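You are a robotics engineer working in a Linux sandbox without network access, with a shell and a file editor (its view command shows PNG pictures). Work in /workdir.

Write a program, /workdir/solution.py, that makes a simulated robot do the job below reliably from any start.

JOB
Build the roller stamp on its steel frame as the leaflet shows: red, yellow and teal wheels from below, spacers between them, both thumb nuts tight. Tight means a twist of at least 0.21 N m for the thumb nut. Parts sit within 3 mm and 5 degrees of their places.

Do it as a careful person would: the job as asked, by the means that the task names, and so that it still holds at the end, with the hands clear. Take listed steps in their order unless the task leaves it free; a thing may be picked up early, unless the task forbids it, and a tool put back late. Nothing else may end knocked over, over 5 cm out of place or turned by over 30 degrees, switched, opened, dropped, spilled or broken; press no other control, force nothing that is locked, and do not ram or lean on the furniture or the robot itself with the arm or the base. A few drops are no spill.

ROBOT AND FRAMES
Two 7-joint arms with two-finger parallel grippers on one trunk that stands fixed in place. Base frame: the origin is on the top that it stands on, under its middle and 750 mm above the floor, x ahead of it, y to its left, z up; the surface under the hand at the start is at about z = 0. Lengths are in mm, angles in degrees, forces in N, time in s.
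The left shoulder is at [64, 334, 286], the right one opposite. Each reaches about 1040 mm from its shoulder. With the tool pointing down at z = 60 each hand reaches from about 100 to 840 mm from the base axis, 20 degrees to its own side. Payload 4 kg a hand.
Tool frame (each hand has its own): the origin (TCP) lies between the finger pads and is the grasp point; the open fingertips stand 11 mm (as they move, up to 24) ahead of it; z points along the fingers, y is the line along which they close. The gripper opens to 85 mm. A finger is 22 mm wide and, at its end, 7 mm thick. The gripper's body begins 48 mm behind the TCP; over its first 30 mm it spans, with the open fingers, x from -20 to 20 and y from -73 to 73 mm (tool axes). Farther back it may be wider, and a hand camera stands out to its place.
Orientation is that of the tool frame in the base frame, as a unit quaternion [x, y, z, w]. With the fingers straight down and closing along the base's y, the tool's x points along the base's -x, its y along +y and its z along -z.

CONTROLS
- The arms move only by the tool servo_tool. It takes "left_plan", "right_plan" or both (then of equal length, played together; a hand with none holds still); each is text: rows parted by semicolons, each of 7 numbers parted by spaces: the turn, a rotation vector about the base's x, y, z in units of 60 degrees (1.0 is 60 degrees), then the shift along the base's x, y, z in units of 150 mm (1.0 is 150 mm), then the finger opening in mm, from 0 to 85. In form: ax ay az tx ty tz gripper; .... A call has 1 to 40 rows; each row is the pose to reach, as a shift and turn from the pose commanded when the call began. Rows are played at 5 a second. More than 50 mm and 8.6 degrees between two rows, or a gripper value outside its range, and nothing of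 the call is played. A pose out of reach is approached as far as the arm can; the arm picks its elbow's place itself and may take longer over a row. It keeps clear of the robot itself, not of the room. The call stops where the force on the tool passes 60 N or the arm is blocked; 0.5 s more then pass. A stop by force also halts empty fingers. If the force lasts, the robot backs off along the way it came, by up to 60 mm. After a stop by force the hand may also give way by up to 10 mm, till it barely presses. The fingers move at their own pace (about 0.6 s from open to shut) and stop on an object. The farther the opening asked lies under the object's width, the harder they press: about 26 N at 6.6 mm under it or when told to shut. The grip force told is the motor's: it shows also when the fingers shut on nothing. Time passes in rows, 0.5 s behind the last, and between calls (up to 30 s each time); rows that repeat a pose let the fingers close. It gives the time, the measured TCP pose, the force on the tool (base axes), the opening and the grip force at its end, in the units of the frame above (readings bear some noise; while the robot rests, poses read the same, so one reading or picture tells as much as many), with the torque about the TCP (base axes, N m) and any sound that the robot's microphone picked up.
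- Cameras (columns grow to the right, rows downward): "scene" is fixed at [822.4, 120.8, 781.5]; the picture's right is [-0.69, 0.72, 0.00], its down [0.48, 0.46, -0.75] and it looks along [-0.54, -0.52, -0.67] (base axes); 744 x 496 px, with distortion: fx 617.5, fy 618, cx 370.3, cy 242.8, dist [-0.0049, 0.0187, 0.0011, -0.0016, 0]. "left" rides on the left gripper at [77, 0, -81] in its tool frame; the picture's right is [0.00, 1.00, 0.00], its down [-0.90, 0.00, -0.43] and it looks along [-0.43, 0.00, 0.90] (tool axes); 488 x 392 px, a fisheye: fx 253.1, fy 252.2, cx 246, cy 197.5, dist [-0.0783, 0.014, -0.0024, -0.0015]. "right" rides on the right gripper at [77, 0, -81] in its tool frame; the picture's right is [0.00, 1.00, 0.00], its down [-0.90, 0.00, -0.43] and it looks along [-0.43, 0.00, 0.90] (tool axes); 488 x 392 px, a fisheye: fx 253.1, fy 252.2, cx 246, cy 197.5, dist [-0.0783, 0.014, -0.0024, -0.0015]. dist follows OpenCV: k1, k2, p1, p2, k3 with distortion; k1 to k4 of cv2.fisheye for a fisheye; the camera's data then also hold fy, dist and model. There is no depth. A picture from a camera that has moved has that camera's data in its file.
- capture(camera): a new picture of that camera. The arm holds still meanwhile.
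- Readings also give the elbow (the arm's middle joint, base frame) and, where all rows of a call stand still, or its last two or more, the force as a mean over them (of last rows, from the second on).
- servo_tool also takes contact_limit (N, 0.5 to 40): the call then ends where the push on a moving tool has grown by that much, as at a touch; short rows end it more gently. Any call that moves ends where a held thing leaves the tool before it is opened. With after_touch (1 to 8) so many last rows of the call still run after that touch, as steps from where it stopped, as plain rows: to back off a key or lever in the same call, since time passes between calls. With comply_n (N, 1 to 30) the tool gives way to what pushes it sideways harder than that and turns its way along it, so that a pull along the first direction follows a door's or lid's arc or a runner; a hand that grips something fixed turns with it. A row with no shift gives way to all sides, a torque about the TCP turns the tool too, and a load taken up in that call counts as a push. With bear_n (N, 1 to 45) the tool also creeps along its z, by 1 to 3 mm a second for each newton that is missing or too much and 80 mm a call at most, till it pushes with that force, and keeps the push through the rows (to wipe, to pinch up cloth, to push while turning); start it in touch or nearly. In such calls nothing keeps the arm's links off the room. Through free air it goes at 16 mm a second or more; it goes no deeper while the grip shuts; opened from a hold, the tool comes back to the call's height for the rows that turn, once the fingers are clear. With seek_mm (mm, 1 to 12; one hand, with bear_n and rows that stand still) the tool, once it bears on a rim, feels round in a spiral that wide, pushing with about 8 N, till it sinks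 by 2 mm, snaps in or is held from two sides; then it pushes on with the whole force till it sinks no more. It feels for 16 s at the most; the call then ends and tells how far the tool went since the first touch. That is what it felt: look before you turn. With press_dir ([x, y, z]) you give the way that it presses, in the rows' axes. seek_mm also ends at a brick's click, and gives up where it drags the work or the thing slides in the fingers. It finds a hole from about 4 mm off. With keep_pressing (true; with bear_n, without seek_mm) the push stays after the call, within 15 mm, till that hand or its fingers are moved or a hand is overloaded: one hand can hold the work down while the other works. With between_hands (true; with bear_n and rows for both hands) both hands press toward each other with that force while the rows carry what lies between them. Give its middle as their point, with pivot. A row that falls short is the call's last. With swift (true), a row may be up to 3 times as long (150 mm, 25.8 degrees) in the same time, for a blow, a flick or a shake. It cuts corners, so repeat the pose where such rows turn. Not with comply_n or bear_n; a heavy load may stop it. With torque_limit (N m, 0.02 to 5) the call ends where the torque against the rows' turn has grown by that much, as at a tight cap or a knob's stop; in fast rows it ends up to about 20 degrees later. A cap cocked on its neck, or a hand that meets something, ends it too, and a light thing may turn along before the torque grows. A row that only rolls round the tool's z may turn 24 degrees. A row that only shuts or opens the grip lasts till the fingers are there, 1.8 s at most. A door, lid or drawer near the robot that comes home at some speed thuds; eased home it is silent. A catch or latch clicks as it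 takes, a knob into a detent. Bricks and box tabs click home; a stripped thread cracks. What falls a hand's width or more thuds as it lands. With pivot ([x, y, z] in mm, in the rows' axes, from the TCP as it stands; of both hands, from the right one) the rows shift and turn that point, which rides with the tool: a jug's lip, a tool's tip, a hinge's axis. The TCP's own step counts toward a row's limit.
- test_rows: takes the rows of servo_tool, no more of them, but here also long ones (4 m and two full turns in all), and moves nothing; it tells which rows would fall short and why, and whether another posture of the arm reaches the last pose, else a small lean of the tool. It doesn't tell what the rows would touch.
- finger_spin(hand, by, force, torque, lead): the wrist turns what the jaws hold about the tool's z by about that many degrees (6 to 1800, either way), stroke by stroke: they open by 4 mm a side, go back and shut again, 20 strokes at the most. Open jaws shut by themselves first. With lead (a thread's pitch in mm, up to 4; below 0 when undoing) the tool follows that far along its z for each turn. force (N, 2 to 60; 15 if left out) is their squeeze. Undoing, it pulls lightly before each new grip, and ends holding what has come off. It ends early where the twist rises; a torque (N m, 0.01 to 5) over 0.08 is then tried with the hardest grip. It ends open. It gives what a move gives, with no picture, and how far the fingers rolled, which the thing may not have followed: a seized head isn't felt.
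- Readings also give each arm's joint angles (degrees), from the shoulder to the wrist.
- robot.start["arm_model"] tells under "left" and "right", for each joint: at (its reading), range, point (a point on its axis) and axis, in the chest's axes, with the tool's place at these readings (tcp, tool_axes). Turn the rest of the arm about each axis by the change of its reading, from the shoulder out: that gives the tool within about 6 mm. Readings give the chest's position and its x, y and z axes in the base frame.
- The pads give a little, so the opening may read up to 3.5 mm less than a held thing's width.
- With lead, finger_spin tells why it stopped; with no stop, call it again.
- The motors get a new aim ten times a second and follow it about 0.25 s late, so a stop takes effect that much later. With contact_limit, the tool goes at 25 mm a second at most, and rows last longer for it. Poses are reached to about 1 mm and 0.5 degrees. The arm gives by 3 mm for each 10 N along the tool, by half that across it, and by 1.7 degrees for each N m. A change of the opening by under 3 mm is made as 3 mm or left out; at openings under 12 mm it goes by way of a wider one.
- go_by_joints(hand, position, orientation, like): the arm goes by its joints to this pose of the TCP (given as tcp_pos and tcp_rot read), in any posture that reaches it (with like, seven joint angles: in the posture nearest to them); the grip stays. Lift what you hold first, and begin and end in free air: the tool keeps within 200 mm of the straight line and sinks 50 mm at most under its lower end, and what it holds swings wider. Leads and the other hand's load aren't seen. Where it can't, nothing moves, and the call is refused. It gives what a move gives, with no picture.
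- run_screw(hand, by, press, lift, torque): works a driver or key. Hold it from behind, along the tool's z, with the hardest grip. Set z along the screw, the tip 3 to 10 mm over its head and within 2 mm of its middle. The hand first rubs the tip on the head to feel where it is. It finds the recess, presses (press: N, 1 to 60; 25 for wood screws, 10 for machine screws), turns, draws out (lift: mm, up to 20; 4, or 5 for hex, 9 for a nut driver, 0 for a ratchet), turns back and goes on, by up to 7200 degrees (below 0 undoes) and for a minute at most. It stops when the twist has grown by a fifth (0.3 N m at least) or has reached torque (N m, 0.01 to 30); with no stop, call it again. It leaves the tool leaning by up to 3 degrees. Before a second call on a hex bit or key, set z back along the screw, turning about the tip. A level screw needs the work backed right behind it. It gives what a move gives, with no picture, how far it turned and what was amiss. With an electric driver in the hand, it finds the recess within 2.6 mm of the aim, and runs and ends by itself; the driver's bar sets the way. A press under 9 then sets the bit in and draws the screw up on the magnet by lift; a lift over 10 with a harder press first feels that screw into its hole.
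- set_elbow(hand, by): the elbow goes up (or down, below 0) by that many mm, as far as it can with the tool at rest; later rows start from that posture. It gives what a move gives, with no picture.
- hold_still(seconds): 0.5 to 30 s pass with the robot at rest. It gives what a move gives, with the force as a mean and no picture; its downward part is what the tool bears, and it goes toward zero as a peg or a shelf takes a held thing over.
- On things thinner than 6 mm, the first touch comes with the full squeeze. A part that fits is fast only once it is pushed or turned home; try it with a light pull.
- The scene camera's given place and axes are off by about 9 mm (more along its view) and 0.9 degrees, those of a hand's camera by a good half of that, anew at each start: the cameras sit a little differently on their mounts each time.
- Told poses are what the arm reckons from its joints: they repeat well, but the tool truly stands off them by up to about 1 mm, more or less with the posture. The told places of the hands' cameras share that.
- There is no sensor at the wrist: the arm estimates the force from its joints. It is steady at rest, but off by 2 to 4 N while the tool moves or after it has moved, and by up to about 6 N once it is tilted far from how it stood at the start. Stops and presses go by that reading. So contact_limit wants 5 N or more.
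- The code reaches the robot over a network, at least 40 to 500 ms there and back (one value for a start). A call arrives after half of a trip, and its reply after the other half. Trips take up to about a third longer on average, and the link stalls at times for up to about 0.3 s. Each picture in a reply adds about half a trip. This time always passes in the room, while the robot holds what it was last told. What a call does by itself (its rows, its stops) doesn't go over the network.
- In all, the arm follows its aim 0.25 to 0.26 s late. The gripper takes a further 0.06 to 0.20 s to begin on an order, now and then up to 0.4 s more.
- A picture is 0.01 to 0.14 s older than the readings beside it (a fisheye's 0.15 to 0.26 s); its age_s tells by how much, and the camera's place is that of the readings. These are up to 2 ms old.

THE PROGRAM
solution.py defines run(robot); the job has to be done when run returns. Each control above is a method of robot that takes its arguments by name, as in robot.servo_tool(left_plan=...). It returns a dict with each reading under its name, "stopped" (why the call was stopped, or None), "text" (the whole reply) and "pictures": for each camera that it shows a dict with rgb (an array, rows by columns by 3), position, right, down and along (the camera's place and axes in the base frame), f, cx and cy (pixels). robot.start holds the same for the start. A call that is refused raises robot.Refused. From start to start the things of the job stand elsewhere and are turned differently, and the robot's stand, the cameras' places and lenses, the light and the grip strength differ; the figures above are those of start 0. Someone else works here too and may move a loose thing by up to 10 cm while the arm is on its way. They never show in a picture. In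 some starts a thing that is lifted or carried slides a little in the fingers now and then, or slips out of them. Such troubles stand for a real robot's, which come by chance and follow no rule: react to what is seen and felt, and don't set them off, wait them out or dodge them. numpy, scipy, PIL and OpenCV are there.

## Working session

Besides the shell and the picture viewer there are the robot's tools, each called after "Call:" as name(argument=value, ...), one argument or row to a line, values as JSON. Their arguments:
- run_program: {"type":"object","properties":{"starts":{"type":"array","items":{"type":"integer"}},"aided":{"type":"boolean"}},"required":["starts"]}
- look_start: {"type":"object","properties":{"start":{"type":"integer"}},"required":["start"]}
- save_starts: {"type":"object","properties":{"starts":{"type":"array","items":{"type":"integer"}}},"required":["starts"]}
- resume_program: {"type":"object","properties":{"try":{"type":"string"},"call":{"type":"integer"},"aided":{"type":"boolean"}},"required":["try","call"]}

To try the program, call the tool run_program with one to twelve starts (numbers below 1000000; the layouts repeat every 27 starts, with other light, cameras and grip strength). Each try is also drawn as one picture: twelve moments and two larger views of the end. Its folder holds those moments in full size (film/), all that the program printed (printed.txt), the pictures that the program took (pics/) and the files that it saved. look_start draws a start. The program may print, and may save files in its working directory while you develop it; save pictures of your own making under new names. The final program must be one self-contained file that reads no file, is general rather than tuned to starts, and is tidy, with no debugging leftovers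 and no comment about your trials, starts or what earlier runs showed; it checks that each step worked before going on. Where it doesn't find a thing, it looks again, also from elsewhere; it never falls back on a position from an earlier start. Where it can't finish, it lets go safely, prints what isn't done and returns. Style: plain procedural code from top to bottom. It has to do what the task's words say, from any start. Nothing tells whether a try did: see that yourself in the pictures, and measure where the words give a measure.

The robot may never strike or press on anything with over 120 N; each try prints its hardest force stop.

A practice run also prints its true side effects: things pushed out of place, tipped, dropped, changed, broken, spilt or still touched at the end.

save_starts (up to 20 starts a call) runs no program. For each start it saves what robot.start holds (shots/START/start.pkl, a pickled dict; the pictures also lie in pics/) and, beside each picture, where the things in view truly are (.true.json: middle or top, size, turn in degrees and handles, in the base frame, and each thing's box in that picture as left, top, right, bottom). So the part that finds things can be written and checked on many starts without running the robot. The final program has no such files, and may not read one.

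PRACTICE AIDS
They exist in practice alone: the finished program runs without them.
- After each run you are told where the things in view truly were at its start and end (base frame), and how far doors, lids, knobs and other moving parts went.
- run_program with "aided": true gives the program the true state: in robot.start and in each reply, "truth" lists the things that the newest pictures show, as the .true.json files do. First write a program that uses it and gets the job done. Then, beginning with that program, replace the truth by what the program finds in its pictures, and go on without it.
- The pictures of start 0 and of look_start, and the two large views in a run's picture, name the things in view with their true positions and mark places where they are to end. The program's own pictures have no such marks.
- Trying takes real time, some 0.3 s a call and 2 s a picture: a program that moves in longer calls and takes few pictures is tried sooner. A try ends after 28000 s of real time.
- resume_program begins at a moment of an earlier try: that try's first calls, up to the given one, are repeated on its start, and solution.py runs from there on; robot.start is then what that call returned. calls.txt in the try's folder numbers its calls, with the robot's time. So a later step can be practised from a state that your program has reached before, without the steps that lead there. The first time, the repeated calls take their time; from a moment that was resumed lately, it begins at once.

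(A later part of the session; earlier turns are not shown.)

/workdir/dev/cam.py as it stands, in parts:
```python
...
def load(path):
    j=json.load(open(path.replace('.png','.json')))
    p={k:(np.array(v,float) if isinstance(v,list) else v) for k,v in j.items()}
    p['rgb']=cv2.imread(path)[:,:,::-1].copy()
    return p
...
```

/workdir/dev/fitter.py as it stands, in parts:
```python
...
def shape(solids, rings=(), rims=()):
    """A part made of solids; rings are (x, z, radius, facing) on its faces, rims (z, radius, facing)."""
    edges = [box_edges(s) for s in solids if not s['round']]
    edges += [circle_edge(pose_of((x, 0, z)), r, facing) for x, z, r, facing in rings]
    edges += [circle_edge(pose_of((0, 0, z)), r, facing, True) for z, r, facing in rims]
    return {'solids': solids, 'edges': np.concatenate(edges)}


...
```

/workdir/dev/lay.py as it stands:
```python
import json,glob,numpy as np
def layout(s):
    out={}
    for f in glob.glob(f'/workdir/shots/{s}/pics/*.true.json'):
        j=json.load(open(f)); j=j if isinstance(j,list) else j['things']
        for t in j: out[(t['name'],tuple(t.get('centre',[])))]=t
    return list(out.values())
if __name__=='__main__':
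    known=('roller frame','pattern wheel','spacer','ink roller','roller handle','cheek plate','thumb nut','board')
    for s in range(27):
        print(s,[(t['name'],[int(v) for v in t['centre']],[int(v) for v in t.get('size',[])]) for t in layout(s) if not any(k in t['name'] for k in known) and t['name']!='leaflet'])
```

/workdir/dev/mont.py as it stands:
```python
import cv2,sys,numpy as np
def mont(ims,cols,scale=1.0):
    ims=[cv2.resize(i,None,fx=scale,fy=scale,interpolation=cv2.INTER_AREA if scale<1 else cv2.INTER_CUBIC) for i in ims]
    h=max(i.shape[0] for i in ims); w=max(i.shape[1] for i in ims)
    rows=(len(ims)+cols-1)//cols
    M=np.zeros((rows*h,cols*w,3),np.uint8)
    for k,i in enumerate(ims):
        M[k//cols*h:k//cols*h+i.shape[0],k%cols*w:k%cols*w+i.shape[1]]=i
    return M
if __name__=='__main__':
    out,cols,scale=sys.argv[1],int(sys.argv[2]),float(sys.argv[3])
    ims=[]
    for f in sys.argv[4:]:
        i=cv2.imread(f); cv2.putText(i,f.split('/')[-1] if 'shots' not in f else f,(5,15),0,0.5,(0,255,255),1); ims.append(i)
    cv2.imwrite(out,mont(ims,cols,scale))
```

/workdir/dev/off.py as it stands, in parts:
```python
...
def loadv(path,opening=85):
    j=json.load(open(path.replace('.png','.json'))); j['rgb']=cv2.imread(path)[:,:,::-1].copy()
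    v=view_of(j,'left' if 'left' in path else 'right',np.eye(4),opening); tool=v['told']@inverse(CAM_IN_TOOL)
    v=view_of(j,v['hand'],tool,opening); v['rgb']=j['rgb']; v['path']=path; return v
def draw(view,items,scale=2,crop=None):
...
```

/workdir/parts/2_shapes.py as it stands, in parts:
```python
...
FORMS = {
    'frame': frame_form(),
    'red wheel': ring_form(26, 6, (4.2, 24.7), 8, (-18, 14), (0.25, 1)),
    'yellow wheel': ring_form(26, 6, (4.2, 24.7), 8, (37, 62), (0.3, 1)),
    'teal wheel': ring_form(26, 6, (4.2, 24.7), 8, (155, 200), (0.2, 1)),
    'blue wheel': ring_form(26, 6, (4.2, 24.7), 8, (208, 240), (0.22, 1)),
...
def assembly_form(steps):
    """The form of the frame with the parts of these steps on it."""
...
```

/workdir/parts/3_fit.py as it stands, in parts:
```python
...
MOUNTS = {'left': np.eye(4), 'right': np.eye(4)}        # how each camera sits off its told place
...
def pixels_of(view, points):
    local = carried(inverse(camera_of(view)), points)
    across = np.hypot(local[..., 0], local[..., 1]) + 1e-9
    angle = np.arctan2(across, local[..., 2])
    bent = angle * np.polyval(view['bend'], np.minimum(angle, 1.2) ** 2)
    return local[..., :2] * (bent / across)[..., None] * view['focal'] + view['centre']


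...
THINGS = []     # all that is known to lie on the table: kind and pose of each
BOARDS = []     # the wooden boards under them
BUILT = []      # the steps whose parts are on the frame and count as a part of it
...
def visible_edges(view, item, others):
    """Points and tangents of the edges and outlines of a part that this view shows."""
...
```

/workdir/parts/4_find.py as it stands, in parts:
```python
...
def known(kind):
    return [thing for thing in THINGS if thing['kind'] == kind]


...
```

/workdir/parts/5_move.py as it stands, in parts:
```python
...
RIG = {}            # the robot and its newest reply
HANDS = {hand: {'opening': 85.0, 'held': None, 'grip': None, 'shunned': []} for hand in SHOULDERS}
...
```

```bash
cd /workdir && head -n 190 runs/020_start9/log.txt | cut -c1-220; tail -n 1 runs/020_start9/log.txt
```

```text
   0     0 ==== WORK look_for ['red wheel', 'yellow wheel', 'teal wheel', 'blue wheel', 'ink roller', 'cheek plate', 'frame', 'handle', 'thumb nut', 'thumb nut', 'spacer', 'spacer']
  22    49 SURVEY missing [] [0.61, 0.58] [[-0.5, -3.8, 1.6, -0.2, -0.5, -0.1], [-1.9, 3.2, -7.4, -0.2, -0.2, -0.6]]
  22    49    slow survey 13
  22    49    slow work_at 13
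  22    49 ==== WORK prepare_site
  22    49 SITE [ 325. -350.    0.] 80
  22    49 TAKE frame left cost 1.99 grip 0.40 w 8 pick [-81. 637. 103.  -0.  66.  82.] place [-66. 681. 103.  -0.  75. 124.] at [ 325. -350.    0.]
  25    67   UNREACHABLE left [ 162. -299.   80.] [-81. 637. 103.  -0.  66.  82.]
  25    67   took False 26.0
  25    67 SITE [ 325. -350.    0.] 80
  25    67 TAKE frame left cost 2.27 grip 1.20 w 8 pick [-73. 561.  52. -35.  25. 239.] place [-57. 677.  52. -33.  63. 267.] at [ 325. -350.    0.]
  31    77   follow True 1 frame [ 179.1 -353.5   -0. ] yaw 107.0 tilt 0.0 q 0.76 m 0.76 n 270  ERR [ 0.1  0.5 -0. ] dyaw -0.0 tilt 0/0
  33    80   follow True 1 frame [ 178.7 -353.9   -0. ] yaw 106.9 tilt 0.0 q 0.79 m 0.79 n 263  ERR [-0.3  0.1 -0. ] dyaw -0.1 tilt 0/0
  37    88   took True 8.0
  37    88 PUT left [ 325. -350.    0.] 80
  39    90   grip True [ 0.9 -0.  -0.4] [-0.  1. -0.] ERR [-0.2  0.7  1.1] dyaw -0.1 tilt 1/1
  41    93    . servo_tool left {'contact_limit': 6} [328.5, -356.8, 70.6] F [0.5, -2.4, -1.0] w 8.0 Q [56, 67, -6, 44, -25, 62, 83] stopped in row 20 (left hand): touch by as much as was asked; the  
  46   104   follow True 2 frame [ 325.3 -349.4   -0. ] yaw 79.6 tilt 0.0 q 0.79 m 0.79 n 472  ERR [ 0.3 -0.4 -0. ] dyaw -0.4 tilt 0/0
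  46   104 SITE [ 325. -350.    0.] 80
  46   104 ==== WORK add_part ('red wheel', -54.0, 11, 78)
  46   104 TAKE red wheel right cost 0.93 grip 0.00 w 52 pick [-52. 313.  53.  -0.  16. 293.] place [-16. 266.  50.   0.   9. 250.] at [ 316. -403.   11.]
  54   119   follow True 1 red wheel [ 255.1 -575.1   14. ] yaw 15.0 tilt 0.0 q 0.56 m 0.56 n 170  ERR [ 0.1 -0.1 -0. ] dyaw 0.0 tilt 0/0
  59   127   follow True 1 red wheel [ 255.2 -574.7   14. ] yaw 15.0 tilt 0.0 q 0.56 m 0.56 n 172  ERR [ 0.2  0.3 -0. ] dyaw 0.0 tilt 0/0
  62   133   took True 51.6
  63   133   grip True [-0.5  0.  -0. ] [ 0. -0.  0.] ERR [ 1.2  0.2 -0.4] dyaw 0.0 tilt 0/0
  65   138   grip True [0.5 0.  0. ] [ 0. -0. -0.] ERR [ 0.2  0.4 -0.4] dyaw 0.0 tilt 0/0
  65   138   follow True 1 frame [ 325.5 -349.4   -0. ] yaw 79.5 tilt 0.0 q 0.71 m 0.71 n 274  ERR [ 0.5 -0.4 -0. ] dyaw -0.5 tilt 0/0
  71   146    . servo_tool right {'contact_limit': 7} [316.2, -401.7, 87.1] F [-0.5, 0.0, 3.5] w 51.6 Q [-33, 21, -22, 136, 18, 25, -89] stopped in row 4 (right hand): touch by as much as was asked; the  
  72   151   thread True [ 315.5 -402.8   17.4] seat [ 315.7 -402.5   11. ]
  76   154   follow True 2 frame [ 325.5 -349.    -0. ] yaw 79.5 tilt 0.0 q 0.65 m 0.65 n 415  ERR [ 0.5  1.  -0. ] dyaw -0.5 tilt 0/0
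  76   154   follow True 2 red wheel [ 315.3 -403.    10.2] yaw 79.5 tilt 0.6 q 0.59 m 0.59 n 288 LEANS ERR [ 0.3 -0.  -0.8] dyaw 0.0 tilt 1/0
  76   154 ==== WORK add_part ('spacer', -54.0, 21.5, 78)
  76   154 TAKE spacer right cost 0.21 grip 0.00 w 24 pick [-53. 417.  57.   0.  30. 232.] place [-16. 266.  66.   0.  13.  70.] at [ 316. -402.   21.]
  82   162   follow True 1 spacer [ 313.6 -660.9   12.5] yaw 75.0 tilt 0.0 q 0.77 m 0.77 n 61  ERR [ 0.6  0.1 -0.5] dyaw 0.0 tilt 0/0
  87   170   follow True 1 spacer [ 313.5 -660.8   12.5] yaw 75.0 tilt 0.0 q 0.70 m 0.70 n 63  ERR [ 0.5  0.2 -0.5] dyaw 0.0 tilt 0/0
  90   177   took True 23.6
  91   177   grip True [-0.2  0.  -0. ] [ 0. -0.  0.] ERR [0.  0.2 0.4] dyaw 0.0 tilt 0/0
  94   186   grip True [-0.6  0.  -0. ] [ 0. -0. -0.] ERR [-0.  -0.5 -0.3] dyaw 0.0 tilt 0/0
  94   186   follow True 1 frame [ 326.  -349.7   -0. ] yaw 79.6 tilt 0.0 q 0.66 m 0.66 n 511  ERR [ 1.   0.3 -0. ] dyaw -0.4 tilt 0/0
 100   197   thread True [ 316.  -402.7   22.7] seat [ 316.2 -402.8   21.5]
 104   201   follow True 2 frame [ 326.1 -349.8   -0. ] yaw 79.8 tilt 0.0 q 0.55 m 0.55 n 868  ERR [ 1.1 -0.8 -0. ] dyaw -0.2 tilt 0/0
 104   201   follow True 2 spacer [ 316.5 -402.6   22.5] yaw 79.6 tilt 1.6 q 0.61 m 0.61 n 68 LEANS ERR [ 0.5 -0.6  0.5] dyaw 0.0 tilt 2/0
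 104   201 ==== WORK add_part ('yellow wheel', -54.0, 32, 78)
 104   201 TAKE yellow wheel right cost 0.00 grip 0.00 w 52 pick [-76. 311.  53.   0.  16. 119.] place [-16. 267.  71.  -0.  14. 264.] at [ 316. -403.   32.]
 109   209   follow True 1 yellow wheel [ 134.4 -632.5   14. ] yaw 165.0 tilt 0.0 q 0.56 m 0.56 n 169  ERR [ 0.4 -0.5 -0. ] dyaw 0.0 tilt 0/0
 114   217   follow True 1 yellow wheel [ 134.3 -632.5   14. ] yaw 165.0 tilt 0.0 q 0.56 m 0.56 n 172  ERR [ 0.3 -0.5  0. ] dyaw 0.0 tilt 0/0
 120   228   took True 51.1
 121   228   grip True [-1.5  0.   1. ] [ 0.  -2.3  0. ] ERR [-1.1 -0.4 -0.3] dyaw 0.0 tilt 2/0
 124   234   grip True [0.1 0.  0. ] [0. 0. 0.] ERR [ 0.9  1.5 -0.9] dyaw 0.0 tilt 0/2
 124   234   follow True 1 frame [ 325.4 -349.5    0. ] yaw 79.7 tilt 0.0 q 0.61 m 0.61 n 372  ERR [ 0.4 -0.5  0. ] dyaw -0.3 tilt 0/0
 130   242    . servo_tool right {'contact_limit': 7} [316.1, -403.0, 88.0] F [-0.4, -2.2, 1.1] w 51.1 Q [-4, 19, 12, 137, -4, 24, -81] stopped in row 4 (right hand): touch by as much as was asked; the  
 131   246   thread True [ 315.3 -402.3   32.1] seat [ 315.7 -402.7   32. ]
 135   250   follow True 2 frame [ 325.2 -350.5   -0. ] yaw 79.5 tilt 0.0 q 0.62 m 0.62 n 440  ERR [ 0.2 -0.5 -0. ] dyaw -0.5 tilt 0/0
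 135   250   follow True 2 yellow wheel [ 315.5 -404.1   31.9] yaw 79.7 tilt 0.5 q 0.52 m 0.52 n 282 LEANS ERR [ 0.5 -0.1 -0.1] dyaw 0.0 tilt 1/0
 135   250 ==== WORK add_part ('spacer', -54.0, 42.5, 78)
 135   250 TAKE spacer right cost 0.05 grip 0.00 w 24 pick [-59. 451.  57.   0.  34. 255.] place [-16. 266.  87.  -0.  18. 264.] at [ 315. -404.   42.]
 141   258   follow True 1 spacer [ 289.2 -717.9   12.5] yaw 45.1 tilt 0.0 q 0.76 m 0.76 n 61  ERR [ 0.2  0.1 -0.5] dyaw 0.0 tilt 0/0
 144   263   follow True 1 spacer [ 289.3 -717.8   12.5] yaw 45.1 tilt 0.0 q 0.77 m 0.77 n 63  ERR [ 0.3  0.2 -0.5] dyaw 0.0 tilt 0/0
 150   273   took True 22.0
 151   273   grip True [-0.7  0.  -0. ] [ 0. -0.  0.] ERR [ 1.   0.4 -0.7] dyaw 0.0 tilt 0/0
 153   278   grip True [ 0.4  0.  -0. ] [-0. -0. -0.] ERR [ 0.4  0.7 -0.3] dyaw 0.0 tilt 0/0
 153   278   follow True 1 frame [ 325.5 -350.2   -0. ] yaw 79.5 tilt 0.0 q 0.60 m 0.60 n 399  ERR [ 0.5 -0.2 -0. ] dyaw -0.5 tilt 0/0
 159   286    . servo_tool right {'contact_limit': 7} [316.0, -404.3, 90.0] F [-0.7, -1.0, 3.9] w 22.0 Q [-5, 19, 14, 137, -10, 25, -73] stopped in row 4 (right hand): touch by as much as was asked; the  
 160   288    . servo_tool right {'contact_limit': 7} [316.1, -404.2, 90.0] F [-0.7, 0.1, 4.4] w 22.0 Q [-5, 19, 14, 137, -10, 25, -73] stopped in row 2 (right hand): touch by as much as was asked; the  
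 160   289   thread True [ 316.1 -403.9   69.3] seat [ 315.7 -403.3   42.5]
 164   292   follow True 2 frame [ 325.4 -350.5   -0. ] yaw 79.5 tilt 0.0 q 0.56 m 0.56 n 847  ERR [ 0.4 -0.5 -0. ] dyaw -0.5 tilt 0/0
 164   292   follow True 2 spacer [ 315.3 -403.5   43.7] yaw 79.5 tilt 1.0 q 0.71 m 0.71 n 74 LEANS ERR [ 0.3 -0.5  1.7] dyaw 0.0 tilt 1/0
 164   292 ==== WORK add_part ('teal wheel', -54.0, 53, 78)
 164   292 TAKE teal wheel right cost 0.00 grip 0.00 w 52 pick [-65. 371.  53.   0.  24. 130.] place [-16. 266.  92.  -0.  19. 264.] at [ 316. -404.   53.]
 169   300   follow True 1 teal wheel [ 215.6 -667.1   14. ] yaw 165.0 tilt 0.0 q 0.53 m 0.53 n 169  ERR [ 0.6 -1.1 -0. ] dyaw 0.0 tilt 0/0
 174   308   follow True 1 teal wheel [ 214.9 -667.1   14. ] yaw 165.0 tilt 0.0 q 0.57 m 0.57 n 172  ERR [-0.1 -1.1 -0. ] dyaw 0.0 tilt 0/0
 180   318   took True 52.0
 181   318   grip True [0.7 0.  0. ] [ 0.  0. -0.] ERR [ 0.2 -0.2 -0.1] dyaw 0.0 tilt 0/0
 183   323   grip True [-0.3  0.   0. ] [ 0. -0. -0.] ERR [0.3 0.3 0.7] dyaw 0.0 tilt 0/0
 183   323   follow True 1 frame [ 325.2 -350.5    0. ] yaw 79.7 tilt 0.0 q 0.58 m 0.58 n 375  ERR [ 0.2 -0.5  0. ] dyaw -0.3 tilt 0/0
 189   333   thread True [ 315.5 -404.1   53.1] seat [ 315.5 -403.7   53. ]
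 193   337   follow True 2 frame [ 325.5 -351.1    0. ] yaw 79.4 tilt 0.0 q 0.51 m 0.51 n 549  ERR [ 0.5 -0.1  0. ] dyaw -0.6 tilt 0/0
 193   337   follow True 2 teal wheel [ 315.5 -403.8   52.7] yaw 79.7 tilt 2.7 q 0.49 m 0.49 n 305 LEANS ERR [ 0.5  0.2 -0.3] dyaw 0.0 tilt 3/0
 193   337 ==== WORK add_part ('ink roller', -13.5, 31.5, 66)
 193   337 TAKE ink roller right cost 0.00 grip 0.00 w 28 pick [-44. 388.  88.   0.  31. 211.] place [ -7. 265.  85.  -0.  17. 273.] at [ 323. -364.   32.]
 199   344   follow True 1 ink roller [ 340.1 -598.4   34.5] yaw 105.0 tilt 0.0 q 0.72 m 0.72 n 134  ERR [ 0.1 -0.4 -0.5] dyaw 0.0 tilt 0/0
 204   351   follow True 1 ink roller [ 340.3 -598.4   34.5] yaw 105.0 tilt 0.0 q 0.70 m 0.70 n 135  ERR [ 0.3 -0.4 -0.5] dyaw 0.0 tilt 0/0
 210   362   took True 27.6
 211   362   grip True [-3.1  0.   4.2] [ 0.   0.8 -0. ] ERR [-0.2  1.9 -2.7] dyaw 0.0 tilt 1/0
 214   367   grip True [ 0.1  0.  -0. ] [ 0.  0. -0.] ERR [ 0.7  2.4 -2.9] dyaw 0.0 tilt 1/2
 214   367   follow True 1 frame [ 325.3 -351.2   -0. ] yaw 79.3 tilt 0.0 q 0.60 m 0.60 n 483  ERR [ 0.3 -0.2 -0. ] dyaw -0.7 tilt 0/0
 219   374    . servo_tool right {'contact_limit': 5} [321.8, -367.8, 123.1] F [-2.8, 0.0, 2.8] w 27.6 Q [1, 13, 12, 134, -7, 33, -84] stopped in row 5 (right hand): touch by as much as was asked; the  
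 220   376    . servo_tool right {'contact_limit': 7} [322.1, -367.8, 123.1] F [-1.7, -0.1, 3.7] w 27.6 Q [1, 13, 12, 134, -7, 33, -84] stopped in row 2 (right hand): touch by as much as was asked; the  
 220   377   thread True [ 322.7 -364.3   89. ] seat [ 322.8 -364.5   31.5]
 223   378   follow True 2 frame [ 325.2 -351.5    0. ] yaw 79.4 tilt 0.0 q 0.58 m 0.58 n 860  ERR [ 0.2 -0.5  0. ] dyaw -0.6 tilt 0/0
 223   378   follow False 2 ink roller [ 322.8 -364.5   31.5] yaw 79.3 tilt 0.0 q 0.70 m 0.70 n 135  ERR [  45.8 -108.5   18.5] dyaw 0.0 tilt 0/90
 223   378 PRINT Trying again: the ink roller is not to be seen on its post
 223   378 AROUND [ 322. -368.  123.]
 231   400   follow True 3 ink roller [ 279.4 -256.9   14. ] yaw 103.5 tilt 90.0 q 0.54 m 0.69 n 207  ERR [ 2.4 -0.9  1. ] dyaw 0.0 tilt 90/90
 231   400   follow True 3 frame [ 325.5 -351.1    0. ] yaw 79.5 tilt 0.0 q 0.57 m 0.57 n 1598  ERR [ 0.5 -0.1  0. ] dyaw -0.5 tilt 0/0
 231   400   follow True 3 thumb nut [ 339.1 -160.    15. ] yaw -0.0 tilt 0.0 q 0.73 m 0.73 n 169  ERR [ 0.1  0.  -0. ] dyaw 0.0 tilt 0/0
 231   400   missing []
 231   400 TAKE handle right cost 0.02 grip 0.00 w 28 pick [ 45. 284.  89.   0.  20. 132.] place [ 59. 431.  81.   0.  35. 269.] at [294.  32.  27.]
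 237   415   follow True 1 handle [ 260.1 -117.    35.2] yaw -87.4 tilt 0.0 q 0.52 m 0.52 n 177  ERR [ 0.8 -0.9  0.2] dyaw -0.4 tilt 0/0
 242   422   follow True 1 handle [ 260.  -116.8   35.2] yaw -87.2 tilt 0.0 q 0.49 m 0.49 n 177  ERR [ 0.9 -0.7  0.2] dyaw -0.2 tilt 0/0
 245   430   took True 28.1
 245   430 PUT right [294.  32.  27.] 150
 247   435   grip True [1.2 0.  0. ] [0. 0. 0.] ERR [ 0.4 -0.2  1.2] dyaw 0.2 tilt 0/1
 249   437    . servo_tool right {'contact_limit': 6} [282.0, 38.9, 58.2] F [-1.2, 0.3, 4.6] w 28.1 Q [47, 38, -17, 108, 18, 37, -105] stopped in row 20 (right hand): touch by as much as was asked; the 
 254   447   follow True 2 handle [292.9  32.3  27.2] yaw 149.8 tilt 0.0 q 0.68 m 0.68 n 340  ERR [ 0.2 -0.1  0.2] dyaw -0.2 tilt 0/0
 254   447    slow move_aside 18
 254   447 TAKE ink roller left cost 4.12 grip 0.00 w 28 pick [-69. 594.  50.  -1.  47.  98.] place [-65. 489.  60.  -0.  39.  85.] at [ 270. -112.   22.]
 261   484   follow True 1 ink roller [ 277.1 -257.1   14. ] yaw 103.6 tilt 90.0 q 0.61 m 0.64 n 138  ERR [ 0.1 -1.1  1. ] dyaw 0.0 tilt 90/90
 266   492   follow True 1 ink roller [ 277.4 -256.9   14. ] yaw 103.4 tilt 90.0 q 0.63 m 0.63 n 136  ERR [ 0.4 -0.9  1. ] dyaw 0.0 tilt 90/90
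 272   504   took True 26.0
 272   504 PUT left [ 270. -112.   22.] 120
 274   506   grip True [-2.4  0.   3.5] [-0.  -7.3  0. ] ERR [-2.2 -0.8 -3.4] dyaw 0.0 tilt 83/90
 281   518   follow True 2 ink roller [ 272.2 -111.9   22. ] yaw 119.7 tilt 90.0 q 0.56 m 0.58 n 274  ERR [ 0.2 -0.9  1. ] dyaw 0.0 tilt 90/90
 281   518 TAKE ink roller left cost 4.21 grip 2.00 w 28 pick [ -32.  556. -100.  -51.   79.  331.] place [-61. 608.  46. -34.  35.  64.] at [ 323. -364.   32.]
 287   530   follow True 1 ink roller [ 271.9 -111.4   22. ] yaw -150.1 tilt 90.0 q 0.54 m 0.61 n 137 LEANS ERR [-0.1 -0.4  1. ] dyaw 0.0 tilt 90/90
 289   535   follow True 1 ink roller [ 271.8 -111.3   22. ] yaw -150.1 tilt 90.0 q 0.60 m 0.64 n 137 LEANS ERR [-0.2 -0.3  1. ] dyaw 0.0 tilt 90/90
 295   546   took True 26.0
 296   546   grip True [-1.8  0.   1.7] [ 0.  -0.8 -0. ] ERR [-0.9 -0.4 -2. ] dyaw 0.0 tilt 89/90
 300   558   grip True [-2.   0.   3.1] [-0.   1.2  0. ] ERR [-1.4 -5.6 -3.4] dyaw 0.0 tilt 1/179
 300   558   follow True 1 frame [ 325.  -351.2    0. ] yaw 79.7 tilt 0.0 q 0.58 m 0.58 n 664  ERR [ 0.  -0.2  0. ] dyaw -0.3 tilt 0/0
 306   566    . servo_tool left {'contact_limit': 5} [325.5, -349.8, 124.1] F [0.5, -0.9, 0.8] w 26.0 Q [73, 53, 25, 69, -55, 48, -108] stopped in row 5 (left hand): touch by as much as was asked; the c 
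 307   568    . servo_tool left {'contact_limit': 7} [325.4, -349.7, 124.1] F [1.0, -1.0, 0.8] w 26.0 Q [73, 53, 24, 70, -55, 48, -107] stopped in row 3 (left hand): touch by as much as was asked; the c 
 307   570   thread True [ 322.8 -364.6   89.7] seat [ 322.6 -364.5   31.5]
 310   571   follow True 2 frame [ 325.7 -350.6   -0. ] yaw 79.4 tilt 0.0 q 0.56 m 0.56 n 994  ERR [ 0.7  0.4 -0. ] dyaw -0.6 tilt 0/0
 310   571   follow False 2 ink roller [ 322.6 -364.5   31.5] yaw 79.7 tilt 0.0 q 0.60 m 0.64 n 137  ERR [-667.4 -234.5  768.5] dyaw 0.0 tilt 0/90
 310   571 PRINT Trying again: the ink roller is not to be seen on its post
 310   571 AROUND [ 325. -350.  124.]
 320   599   follow False 3 ink roller [ 322.6 -364.5   31.5] yaw 79.7 tilt 0.0 q 0.60 m 0.64 n 137  ERR [-667.4 -234.5  768.5] dyaw 0.0 tilt 0/90
 320   599   follow True 3 frame [ 325.4 -351.2   -0. ] yaw 79.7 tilt 0.0 q 0.57 m 0.57 n 1703  ERR [ 0.4 -0.2 -0. ] dyaw -0.3 tilt 0/0
 320   599   follow True 3 thumb nut [ 339.  -160.1   15. ] yaw -0.0 tilt 0.0 q 0.72 m 0.72 n 168  ERR [ 0.  -0.1 -0. ] dyaw 0.0 tilt 0/0
 320   599   missing ['ink roller']
 343   656   follow True 9 blue wheel [ 174.  -540.6   14. ] yaw -0.0 tilt 0.0 q 0.71 m 0.71 n 1087  ERR [ 0.  -0.6  0. ] dyaw 0.0 tilt 0/0
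 343   656   follow True 9 cheek plate [181.9 -88.   20. ] yaw 78.8 tilt 0.0 q 0.70 m 0.70 n 1348  ERR [-0.1  0.   0. ] dyaw -0.2 tilt 0/0
 343   656   follow True 9 frame [ 325.4 -351.3   -0. ] yaw 79.5 tilt 0.0 q 0.56 m 0.56 n 4739  ERR [ 0.4 -0.3 -0. ] dyaw -0.5 tilt 0/0
 343   656   follow True 9 handle [293.5  32.7  27.3] yaw 149.6 tilt 0.0 q 0.74 m 0.74 n 749  ERR [0.9 0.4 0.3] dyaw -0.4 tilt 0/0
 343   656   follow True 9 thumb nut [368.3 -94.6  15. ] yaw 0.0 tilt 0.0 q 0.74 m 0.74 n 548  ERR [ 0.3 -0.6 -0. ] dyaw 0.0 tilt 0/0
 343   656   follow True 9 thumb nut [ 338.9 -160.1   15. ] yaw -0.0 tilt 0.0 q 0.74 m 0.74 n 579  ERR [-0.1 -0.1 -0. ] dyaw 0.0 tilt 0/0
 343   656 SURVEY missing ['ink roller'] [0.67, 0.61] [[-0.7, -3.3, 1.3, -0.2, -0.5, -0.1], [-1.9, 3.5, -7.8, -0.2, -0.2, -0.6]]
 366   715   follow True 9 blue wheel [ 173.7 -540.3   14. ] yaw -0.0 tilt 0.0 q 0.66 m 0.66 n 983  ERR [-0.3 -0.3  0. ] dyaw 0.0 tilt 0/0
 366   715   follow True 9 cheek plate [181.9 -88.2  20. ] yaw 78.8 tilt 0.0 q 0.66 m 0.66 n 1312  ERR [-0.1 -0.2  0. ] dyaw -0.2 tilt 0/0
 366   715   follow True 9 frame [ 325.5 -351.3    0. ] yaw 79.6 tilt 0.0 q 0.58 m 0.58 n 3458  ERR [ 0.5 -0.3  0. ] dyaw -0.4 tilt 0/0
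 366   715   follow True 9 handle [293.6  32.7  27.3] yaw 150.0 tilt 0.0 q 0.76 m 0.76 n 480  ERR [0.8 0.2 0.3] dyaw -0.0 tilt 0/0
 366   715   follow True 9 thumb nut [368.4 -94.5  15. ] yaw 0.0 tilt 0.0 q 0.73 m 0.73 n 305  ERR [ 0.4 -0.5  0. ] dyaw 0.0 tilt 0/0
 366   715   follow True 9 thumb nut [ 339.2 -160.2   15. ] yaw -0.0 tilt 0.0 q 0.76 m 0.76 n 328  ERR [ 0.2 -0.2  0. ] dyaw 0.0 tilt 0/0
 366   715 SURVEY missing ['ink roller'] [0.67, 0.59] [[-0.3, -3.3, 1.2, -0.2, -0.5, -0.1], [-2.0, 3.4, -7.5, -0.1, -0.2, -0.6]]
 389   774   follow True 9 blue wheel [ 174.  -540.4   14. ] yaw -0.0 tilt 0.0 q 0.63 m 0.63 n 994  ERR [-0.  -0.4  0. ] dyaw 0.0 tilt 0/0
 389   774   follow True 9 cheek plate [181.6 -88.1  20. ] yaw 78.9 tilt 0.0 q 0.70 m 0.70 n 900  ERR [-0.4 -0.1  0. ] dyaw -0.1 tilt 0/0
 389   774   follow True 9 frame [ 325.8 -351.1    0. ] yaw 79.7 tilt 0.0 q 0.55 m 0.55 n 3146  ERR [ 0.8 -0.1  0. ] dyaw -0.3 tilt 0/0
 389   774   follow True 9 handle [293.4  33.1  27.2] yaw 149.7 tilt 0.0 q 0.73 m 0.73 n 601  ERR [0.7 0.8 0.3] dyaw -0.3 tilt 0/0
 389   774   follow True 9 thumb nut [368.4 -94.5  15. ] yaw 0.0 tilt 0.0 q 0.75 m 0.75 n 317  ERR [ 0.4 -0.5  0. ] dyaw 0.0 tilt 0/0
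 389   774   follow True 9 thumb nut [ 339.2 -160.1   15. ] yaw -0.0 tilt 0.0 q 0.77 m 0.77 n 305  ERR [ 0.2 -0.1  0. ] dyaw 0.0 tilt 0/0
 389   774 SURVEY missing ['ink roller'] [0.67, 0.58] [[-0.7, -2.9, 1.2, -0.0, -0.5, -0.2], [-2.0, 3.4, -7.6, -0.1, -0.2, -0.6]]
 389   774 PRINT Trying again: there is no ink roller to be seen
 389   774 AROUND [ 232. -336.  169.]
 398   799   follow True 3 blue wheel [ 173.8 -541.7   14. ] yaw -0.0 tilt 0.0 q 0.74 m 0.74 n 178  ERR [-0.2 -1.7 -0. ] dyaw 0.0 tilt 0/0
 398   799   follow True 3 frame [ 325.4 -351.2    0. ] yaw 79.6 tilt 0.0 q 0.62 m 0.62 n 1971  ERR [ 0.4 -0.2  0. ] dyaw -0.4 tilt 0/0
 398   799   follow True 3 thumb nut [ 338.9 -159.5   15. ] yaw -0.0 tilt 0.0 q 0.77 m 0.77 n 230  ERR [-0.1  0.5  0. ] dyaw 0.0 tilt 0/0
 398   799   missing ['ink roller']
 419   847   follow True 9 blue wheel [ 174.  -540.7   14. ] yaw -0.0 tilt 0.0 q 0.70 m 0.70 n 1098  ERR [-0.  -0.7  0. ] dyaw 0.0 tilt 0/0
 419   847   follow True 9 cheek plate [181.6 -88.   20. ] yaw 78.9 tilt 0.0 q 0.65 m 0.65 n 1342  ERR [-0.4  0.   0. ] dyaw -0.1 tilt 0/0
 419   847   follow True 9 frame [ 325.5 -351.2    0. ] yaw 79.6 tilt 0.0 q 0.56 m 0.56 n 4749  ERR [ 0.5 -0.2  0. ] dyaw -0.4 tilt 0/0
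 419   847   follow True 9 handle [293.   32.9  27.2] yaw 149.7 tilt 0.0 q 0.73 m 0.73 n 740  ERR [0.4 0.6 0.3] dyaw -0.3 tilt 0/0
 419   847   follow True 9 thumb nut [368.2 -94.2  15. ] yaw 0.0 tilt 0.0 q 0.72 m 0.72 n 547  ERR [ 0.2 -0.2 -0. ] dyaw 0.0 tilt 0/0
 419   847   follow True 9 thumb nut [ 339.  -159.9   15. ] yaw -0.0 tilt 0.0 q 0.72 m 0.72 n 579  ERR [0.  0.1 0. ] dyaw 0.0 tilt 0/0
 419   847 SURVEY missing ['ink roller'] [0.68, 0.6] [[-0.6, -3.3, 1.2, -0.2, -0.5, -0.1], [-2.0, 3.7, -7.5, -0.1, -0.2, -0.6]]
 442   907   follow True 9 blue wheel [ 173.8 -540.7   14. ] yaw -0.0 tilt 0.0 q 0.66 m 0.66 n 987  ERR [-0.2 -0.7  0. ] dyaw 0.0 tilt 0/0
 442   907   follow True 9 cheek plate [181.6 -88.1  20. ] yaw 78.7 tilt 0.0 q 0.67 m 0.67 n 1312  ERR [-0.4 -0.1  0. ] dyaw -0.3 tilt 0/0
 442   907   follow True 9 frame [ 325.4 -351.5    0. ] yaw 79.7 tilt 0.0 q 0.56 m 0.56 n 3499  ERR [ 0.4 -0.5  0. ] dyaw -0.3 tilt 0/0
 442   907   follow True 9 handle [293.4  33.2  27.2] yaw 150.2 tilt 0.0 q 0.75 m 0.75 n 478  ERR [0.6 0.6 0.3] dyaw 0.2 tilt 0/0
 442   907   follow True 9 thumb nut [368.3 -94.4  15. ] yaw 0.0 tilt 0.0 q 0.72 m 0.72 n 306  ERR [ 0.3 -0.4  0. ] dyaw 0.0 tilt 0/0
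 442   907   follow True 9 thumb nut [ 339.1 -160.2   15. ] yaw -0.0 tilt 0.0 q 0.77 m 0.77 n 328  ERR [ 0.1 -0.2  0. ] dyaw 0.0 tilt 0/0
 442   907 SURVEY missing ['ink roller'] [0.68, 0.59] [[-0.4, -3.7, 1.0, -0.2, -0.6, -0.1], [-1.7, 3.3, -7.7, -0.1, -0.2, -0.6]]
 465   964   follow True 9 blue wheel [ 173.9 -540.8   14. ] yaw -0.0 tilt 0.0 q 0.63 m 0.63 n 983  ERR [-0.1 -0.8  0. ] dyaw 0.0 tilt 0/0
 465   964   follow True 9 cheek plate [181.8 -88.1  20. ] yaw 78.8 tilt 0.0 q 0.70 m 0.70 n 923  ERR [-0.2 -0.1  0. ] dyaw -0.2 tilt 0/0
 465   964   follow True 9 frame [ 325.8 -351.2    0. ] yaw 79.7 tilt 0.0 q 0.55 m 0.55 n 3157  ERR [ 0.8 -0.2  0. ] dyaw -0.3 tilt 0/0
 465   964   follow True 9 handle [293.7  33.   27.2] yaw 149.6 tilt 0.0 q 0.72 m 0.72 n 603  ERR [1.1 0.8 0.2] dyaw -0.4 tilt 0/0
 465   964   follow True 9 thumb nut [368.5 -94.5  15. ] yaw 0.0 tilt 0.0 q 0.74 m 0.74 n 316  ERR [ 0.5 -0.5 -0. ] dyaw 0.0 tilt 0/0
 465   964   follow True 9 thumb nut [ 339.3 -160.1   15. ] yaw -0.0 tilt 0.0 q 0.77 m 0.77 n 302  ERR [ 0.3 -0.1 -0. ] dyaw 0.0 tilt 0/0
 465   964 SURVEY missing ['ink roller'] [0.68, 0.57] [[-0.4, -2.5, 1.1, 0.0, -0.6, -0.1], [-1.8, 3.1, -7.6, -0.2, -0.2, -0.6]]
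 465   964 PRINT Trying again: there is no ink roller to be seen
 465   964 AROUND [ 232. -336.  169.]
 474   990   follow True 3 blue wheel [ 173.6 -541.3   14. ] yaw -0.0 tilt 0.0 q 0.73 m 0.73 n 178  ERR [-0.4 -1.3 -0. ] dyaw 0.0 tilt 0/0
 474   990   follow True 3 frame [ 325.4 -351.2    0. ] yaw 79.6 tilt 0.0 q 0.62 m 0.62 n 1969  ERR [ 0.4 -0.2  0. ] dyaw -0.4 tilt 0/0
 474   990   follow True 3 thumb nut [ 339.3 -159.3   15. ] yaw -0.0 tilt 0.0 q 0.76 m 0.76 n 230  ERR [ 0.3  0.7 -0. ] dyaw 0.0 tilt 0/0
 474   990   missing ['ink roller']
 495  1038   follow True 9 blue wheel [ 173.9 -540.5   14. ] yaw -0.0 tilt 0.0 q 0.70 m 0.70 n 1090  ERR [-0.1 -0.5  0. ] dyaw 0.0 tilt 0/0
 495  1038   follow True 9 cheek plate [181.8 -87.8  20. ] yaw 78.8 tilt 0.0 q 0.67 m 0.67 n 1341  ERR [-0.2  0.2  0. ] dyaw -0.2 tilt 0/0
 495  1038   follow True 9 frame [ 325.5 -351.2    0. ] yaw 79.6 tilt 0.0 q 0.54 m 0.54 n 4730  ERR [ 0.5 -0.2  0. ] dyaw -0.4 tilt 0/0
 495  1038   follow True 9 handle [293.4  33.1  27.2] yaw 149.6 tilt 0.0 q 0.71 m 0.71 n 736  ERR [0.8 0.8 0.3] dyaw -0.4 tilt 0/0
 495  1038   follow True 9 thumb nut [368.6 -94.1  15. ] yaw 0.0 tilt 0.0 q 0.71 m 0.71 n 542  ERR [ 0.6 -0.1  0. ] dyaw 0.0 tilt 0/0
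1073  2511 END real 1288 cpu 306
```

View /workdir/runs/020_start9/film.png

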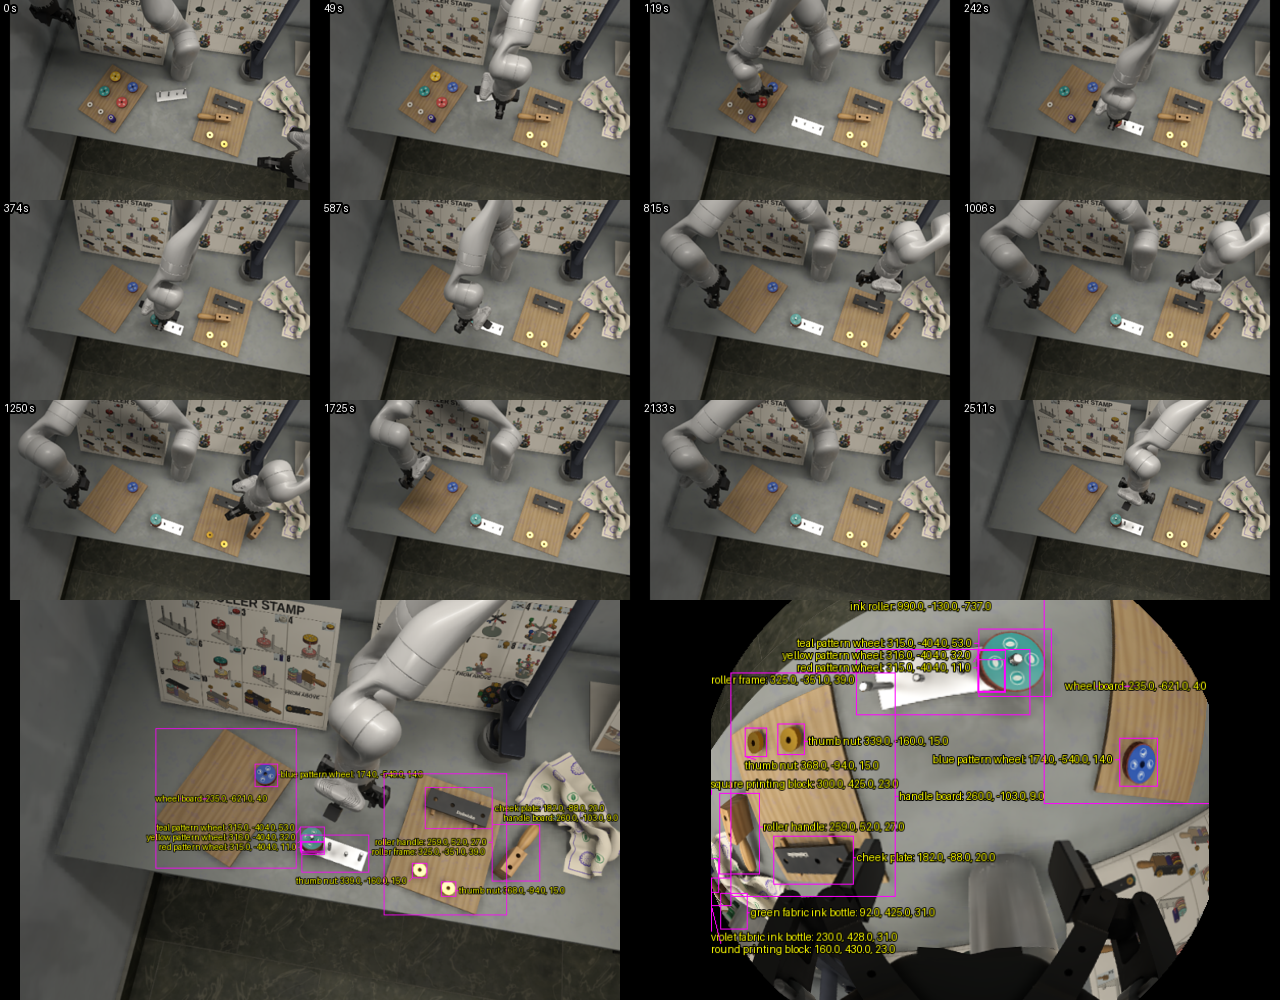

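```bash
cd /workdir && cat dev/off.py; ls runs/020_start9 | head -20; ls runs/020_start9/pics | head -8; grep -n "capture" runs/020_start9/calls.txt | sed -n 36,52p | cut -c1-120
```

```text
import sys,json,glob,pickle,time
sys.path.insert(0,'/workdir/dev')
from mont import mont
from lay import layout
for _f in sorted(glob.glob('/workdir/parts/*.py')): exec(compile(open(_f).read(),_f,'exec'))
CAM_IN_TOOL=np.eye(4); CAM_IN_TOOL[:3,:3]=np.array([[0,1,0],[-.9031,0,-.4294],[-.4294,0,.9031]]).T; CAM_IN_TOOL[:3,3]=[76.2,0,-81.2]
def loadv(path,opening=85):
    j=json.load(open(path.replace('.png','.json'))); j['rgb']=cv2.imread(path)[:,:,::-1].copy()
    v=view_of(j,'left' if 'left' in path else 'right',np.eye(4),opening); tool=v['told']@inverse(CAM_IN_TOOL)
    v=view_of(j,v['hand'],tool,opening); v['rgb']=j['rgb']; v['path']=path; return v
def draw(view,items,scale=2,crop=None):
    im=cv2.resize(view['rgb'][:,:,::-1],None,fx=scale,fy=scale,interpolation=cv2.INTER_CUBIC); allp=[]
    for it in items:
        p,t=visible_edges(view,it,solids_of(*neighbours(it)))
        if not len(p): continue
        px=(pixels_of(view,p)+.5)*scale-.5; allp.append(px)
        for u in px: cv2.circle(im,(int(round(u[0])),int(round(u[1]))),1,(0,255,0),-1)
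    if crop and allp:
        a=np.concatenate(allp); lo=np.maximum(a.min(0)-25,0).astype(int); hi=(a.max(0)+25).astype(int)
        im=im[lo[1]:hi[1],lo[0]:hi[0]]
    if crop: im=cv2.resize(im,None,fx=crop/max(im.shape),fy=crop/max(im.shape),interpolation=cv2.INTER_AREA)
    return im
TRUE={'frame':'roller frame','red wheel':'red pattern','yellow wheel':'yellow pattern','teal wheel':'teal pattern','blue wheel':'blue pattern','spacer':'spacer','ink roller':'ink roller','handle':'roller handle','cheek plate':'cheek plate','thumb nut':'thumb nut','board':' board'}
def error(item,L):
    c=carried(item['pose'],{'frame':(0,0,39),'handle':(39,0,0)}.get(item['kind'],(0,0,0)))
    ts=[t for t in L if TRUE[item['kind']] in t['name'] and 'centre' in t]
    if not ts: return None
    t=min(ts,key=lambda t:np.linalg.norm(c-t['centre'])); e=c-t['centre']
    dy=wrapped(yaw_of(item['pose'])-t['yaw']) if item['kind'] in('frame','handle','cheek plate') else 0
    if item['kind']=='board': e[2]=0
    return np.r_[e,dy,tilt_of(item['pose'])-min(t['tilt'],180-t['tilt']) if item['kind']!='board' else 0]
def reset():
    THINGS.clear(); BOARDS.clear(); BUILT.clear(); FORMS["frame"]=frame_form(); MOUNTS['left']=np.eye(4); MOUNTS['right']=np.eye(4)
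calls.txt
film
film.png
log.txt
pics
printed.txt
solution.py
state_000.pkl
state_004.pkl
state_006.pkl
state_008.pkl
state_010.pkl
state_014.pkl
state_016.pkl
state_018.pkl
state_020.pkl
state_022.pkl
state_031.pkl
state_033.pkl
state_039.pkl
000_left.json
000_left.png
000_right.json
000_right.png
000_scene.json
000_scene.png
005_left.json
005_left.png
153:153 277.9 s capture
162:162 290.7 s capture
164:164 292.8 s capture
169:169 300.3 s capture
174:174 308.4 s capture
181:181 318.6 s capture
183:183 323.2 s capture
191:191 334.8 s capture
193:193 337.0 s capture
199:199 344.6 s capture
204:204 351.5 s capture
211:211 362.6 s capture
214:214 367.4 s capture
222:222 378.7 s capture
223:223 379.3 s capture
227:227 390.2 s capture
229:229 395.3 s capture
```

```bash
cd /workdir && cat >> dev/off.py <<'EOF'
def restore(run,n):
    s=pickle.load(open('%s/state_%03d.pkl'%(run,n),'rb'))
    THINGS[:]=s['THINGS']; BOARDS[:]=s['BOARDS']; BUILT[:]=s['BUILT']; MOUNTS.update(s['MOUNTS']); HANDS.update(s['HANDS']); FORMS['frame']=assembly_form(BUILT)
    RIG['reply']=s['reply']
    if s['site'] is not None: RIG['site']=s['site']
    return s
def viewat(run,n):
    s=pickle.load(open('%s/state_%03d.pkl'%(run,n),'rb')); p=[p for p in glob.glob('%s/pics/%03d_*.png'%(run,n))][0]
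    h='left' if 'left' in p else 'right'; return loadv(p,min(85,max(0,s['reply'][h+'_width'])))
def truthat(run,n):
    p=glob.glob('%s/pics/%03d_*.true.json'%(run,n)); return json.load(open(p[0])) if p else None
EOF
ls runs/020_start9/pics | sed -n 100,112p
cat > dev/t7.py <<'EOF'
exec(open('/workdir/dev/off.py').read())
np.set_printoptions(suppress=True,precision=2,linewidth=200)
run='runs/020_start9'; ims=[]
for n in (204,211,274,296):
    restore(run,n); v=viewat(run,n); r=known('ink roller')[0]
    ims.append(draw(v,[r],4,420)); 
    ims.append(draw(v,[],4)); 
    p,t=visible_edges(v,r,[]); px=(pixels_of(v,p)+.5)*4; lo=np.maximum(px.min(0)-25,0).astype(int); hi=(px.max(0)+25).astype(int); im=ims[-1][lo[1]:hi[1],lo[0]:hi[0]]; ims[-1]=cv2.resize(im,None,fx=420/max(im.shape),fy=420/max(im.shape))
W=np.zeros((840,4*420,3),np.uint8)
for i,im in enumerate(ims): W[(i%2)*420:(i%2)*420+im.shape[0],(i//2)*420:(i//2)*420+im.shape[1]]=im
cv2.imwrite('dev/m1.png',W)
EOF
python3 dev/t7.py
```

```text
1064_right.png
1066_right.json
1066_right.png
1071_left.json
1071_left.png
1073_left.json
1073_left.png
1075_left.json
1075_left.png
1078_left.json
1078_left.png
1080_left.json
1080_left.pngTraceback (most recent call last):
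  File "/workdir/dev/t7.py", line 5, in <module>
    restore(run,n); v=viewat(run,n); r=known('ink roller')[0]
                      ~~~~~~^^^^^^^
  File "<string>", line 41, in viewat
IndexError: list index out of range
```

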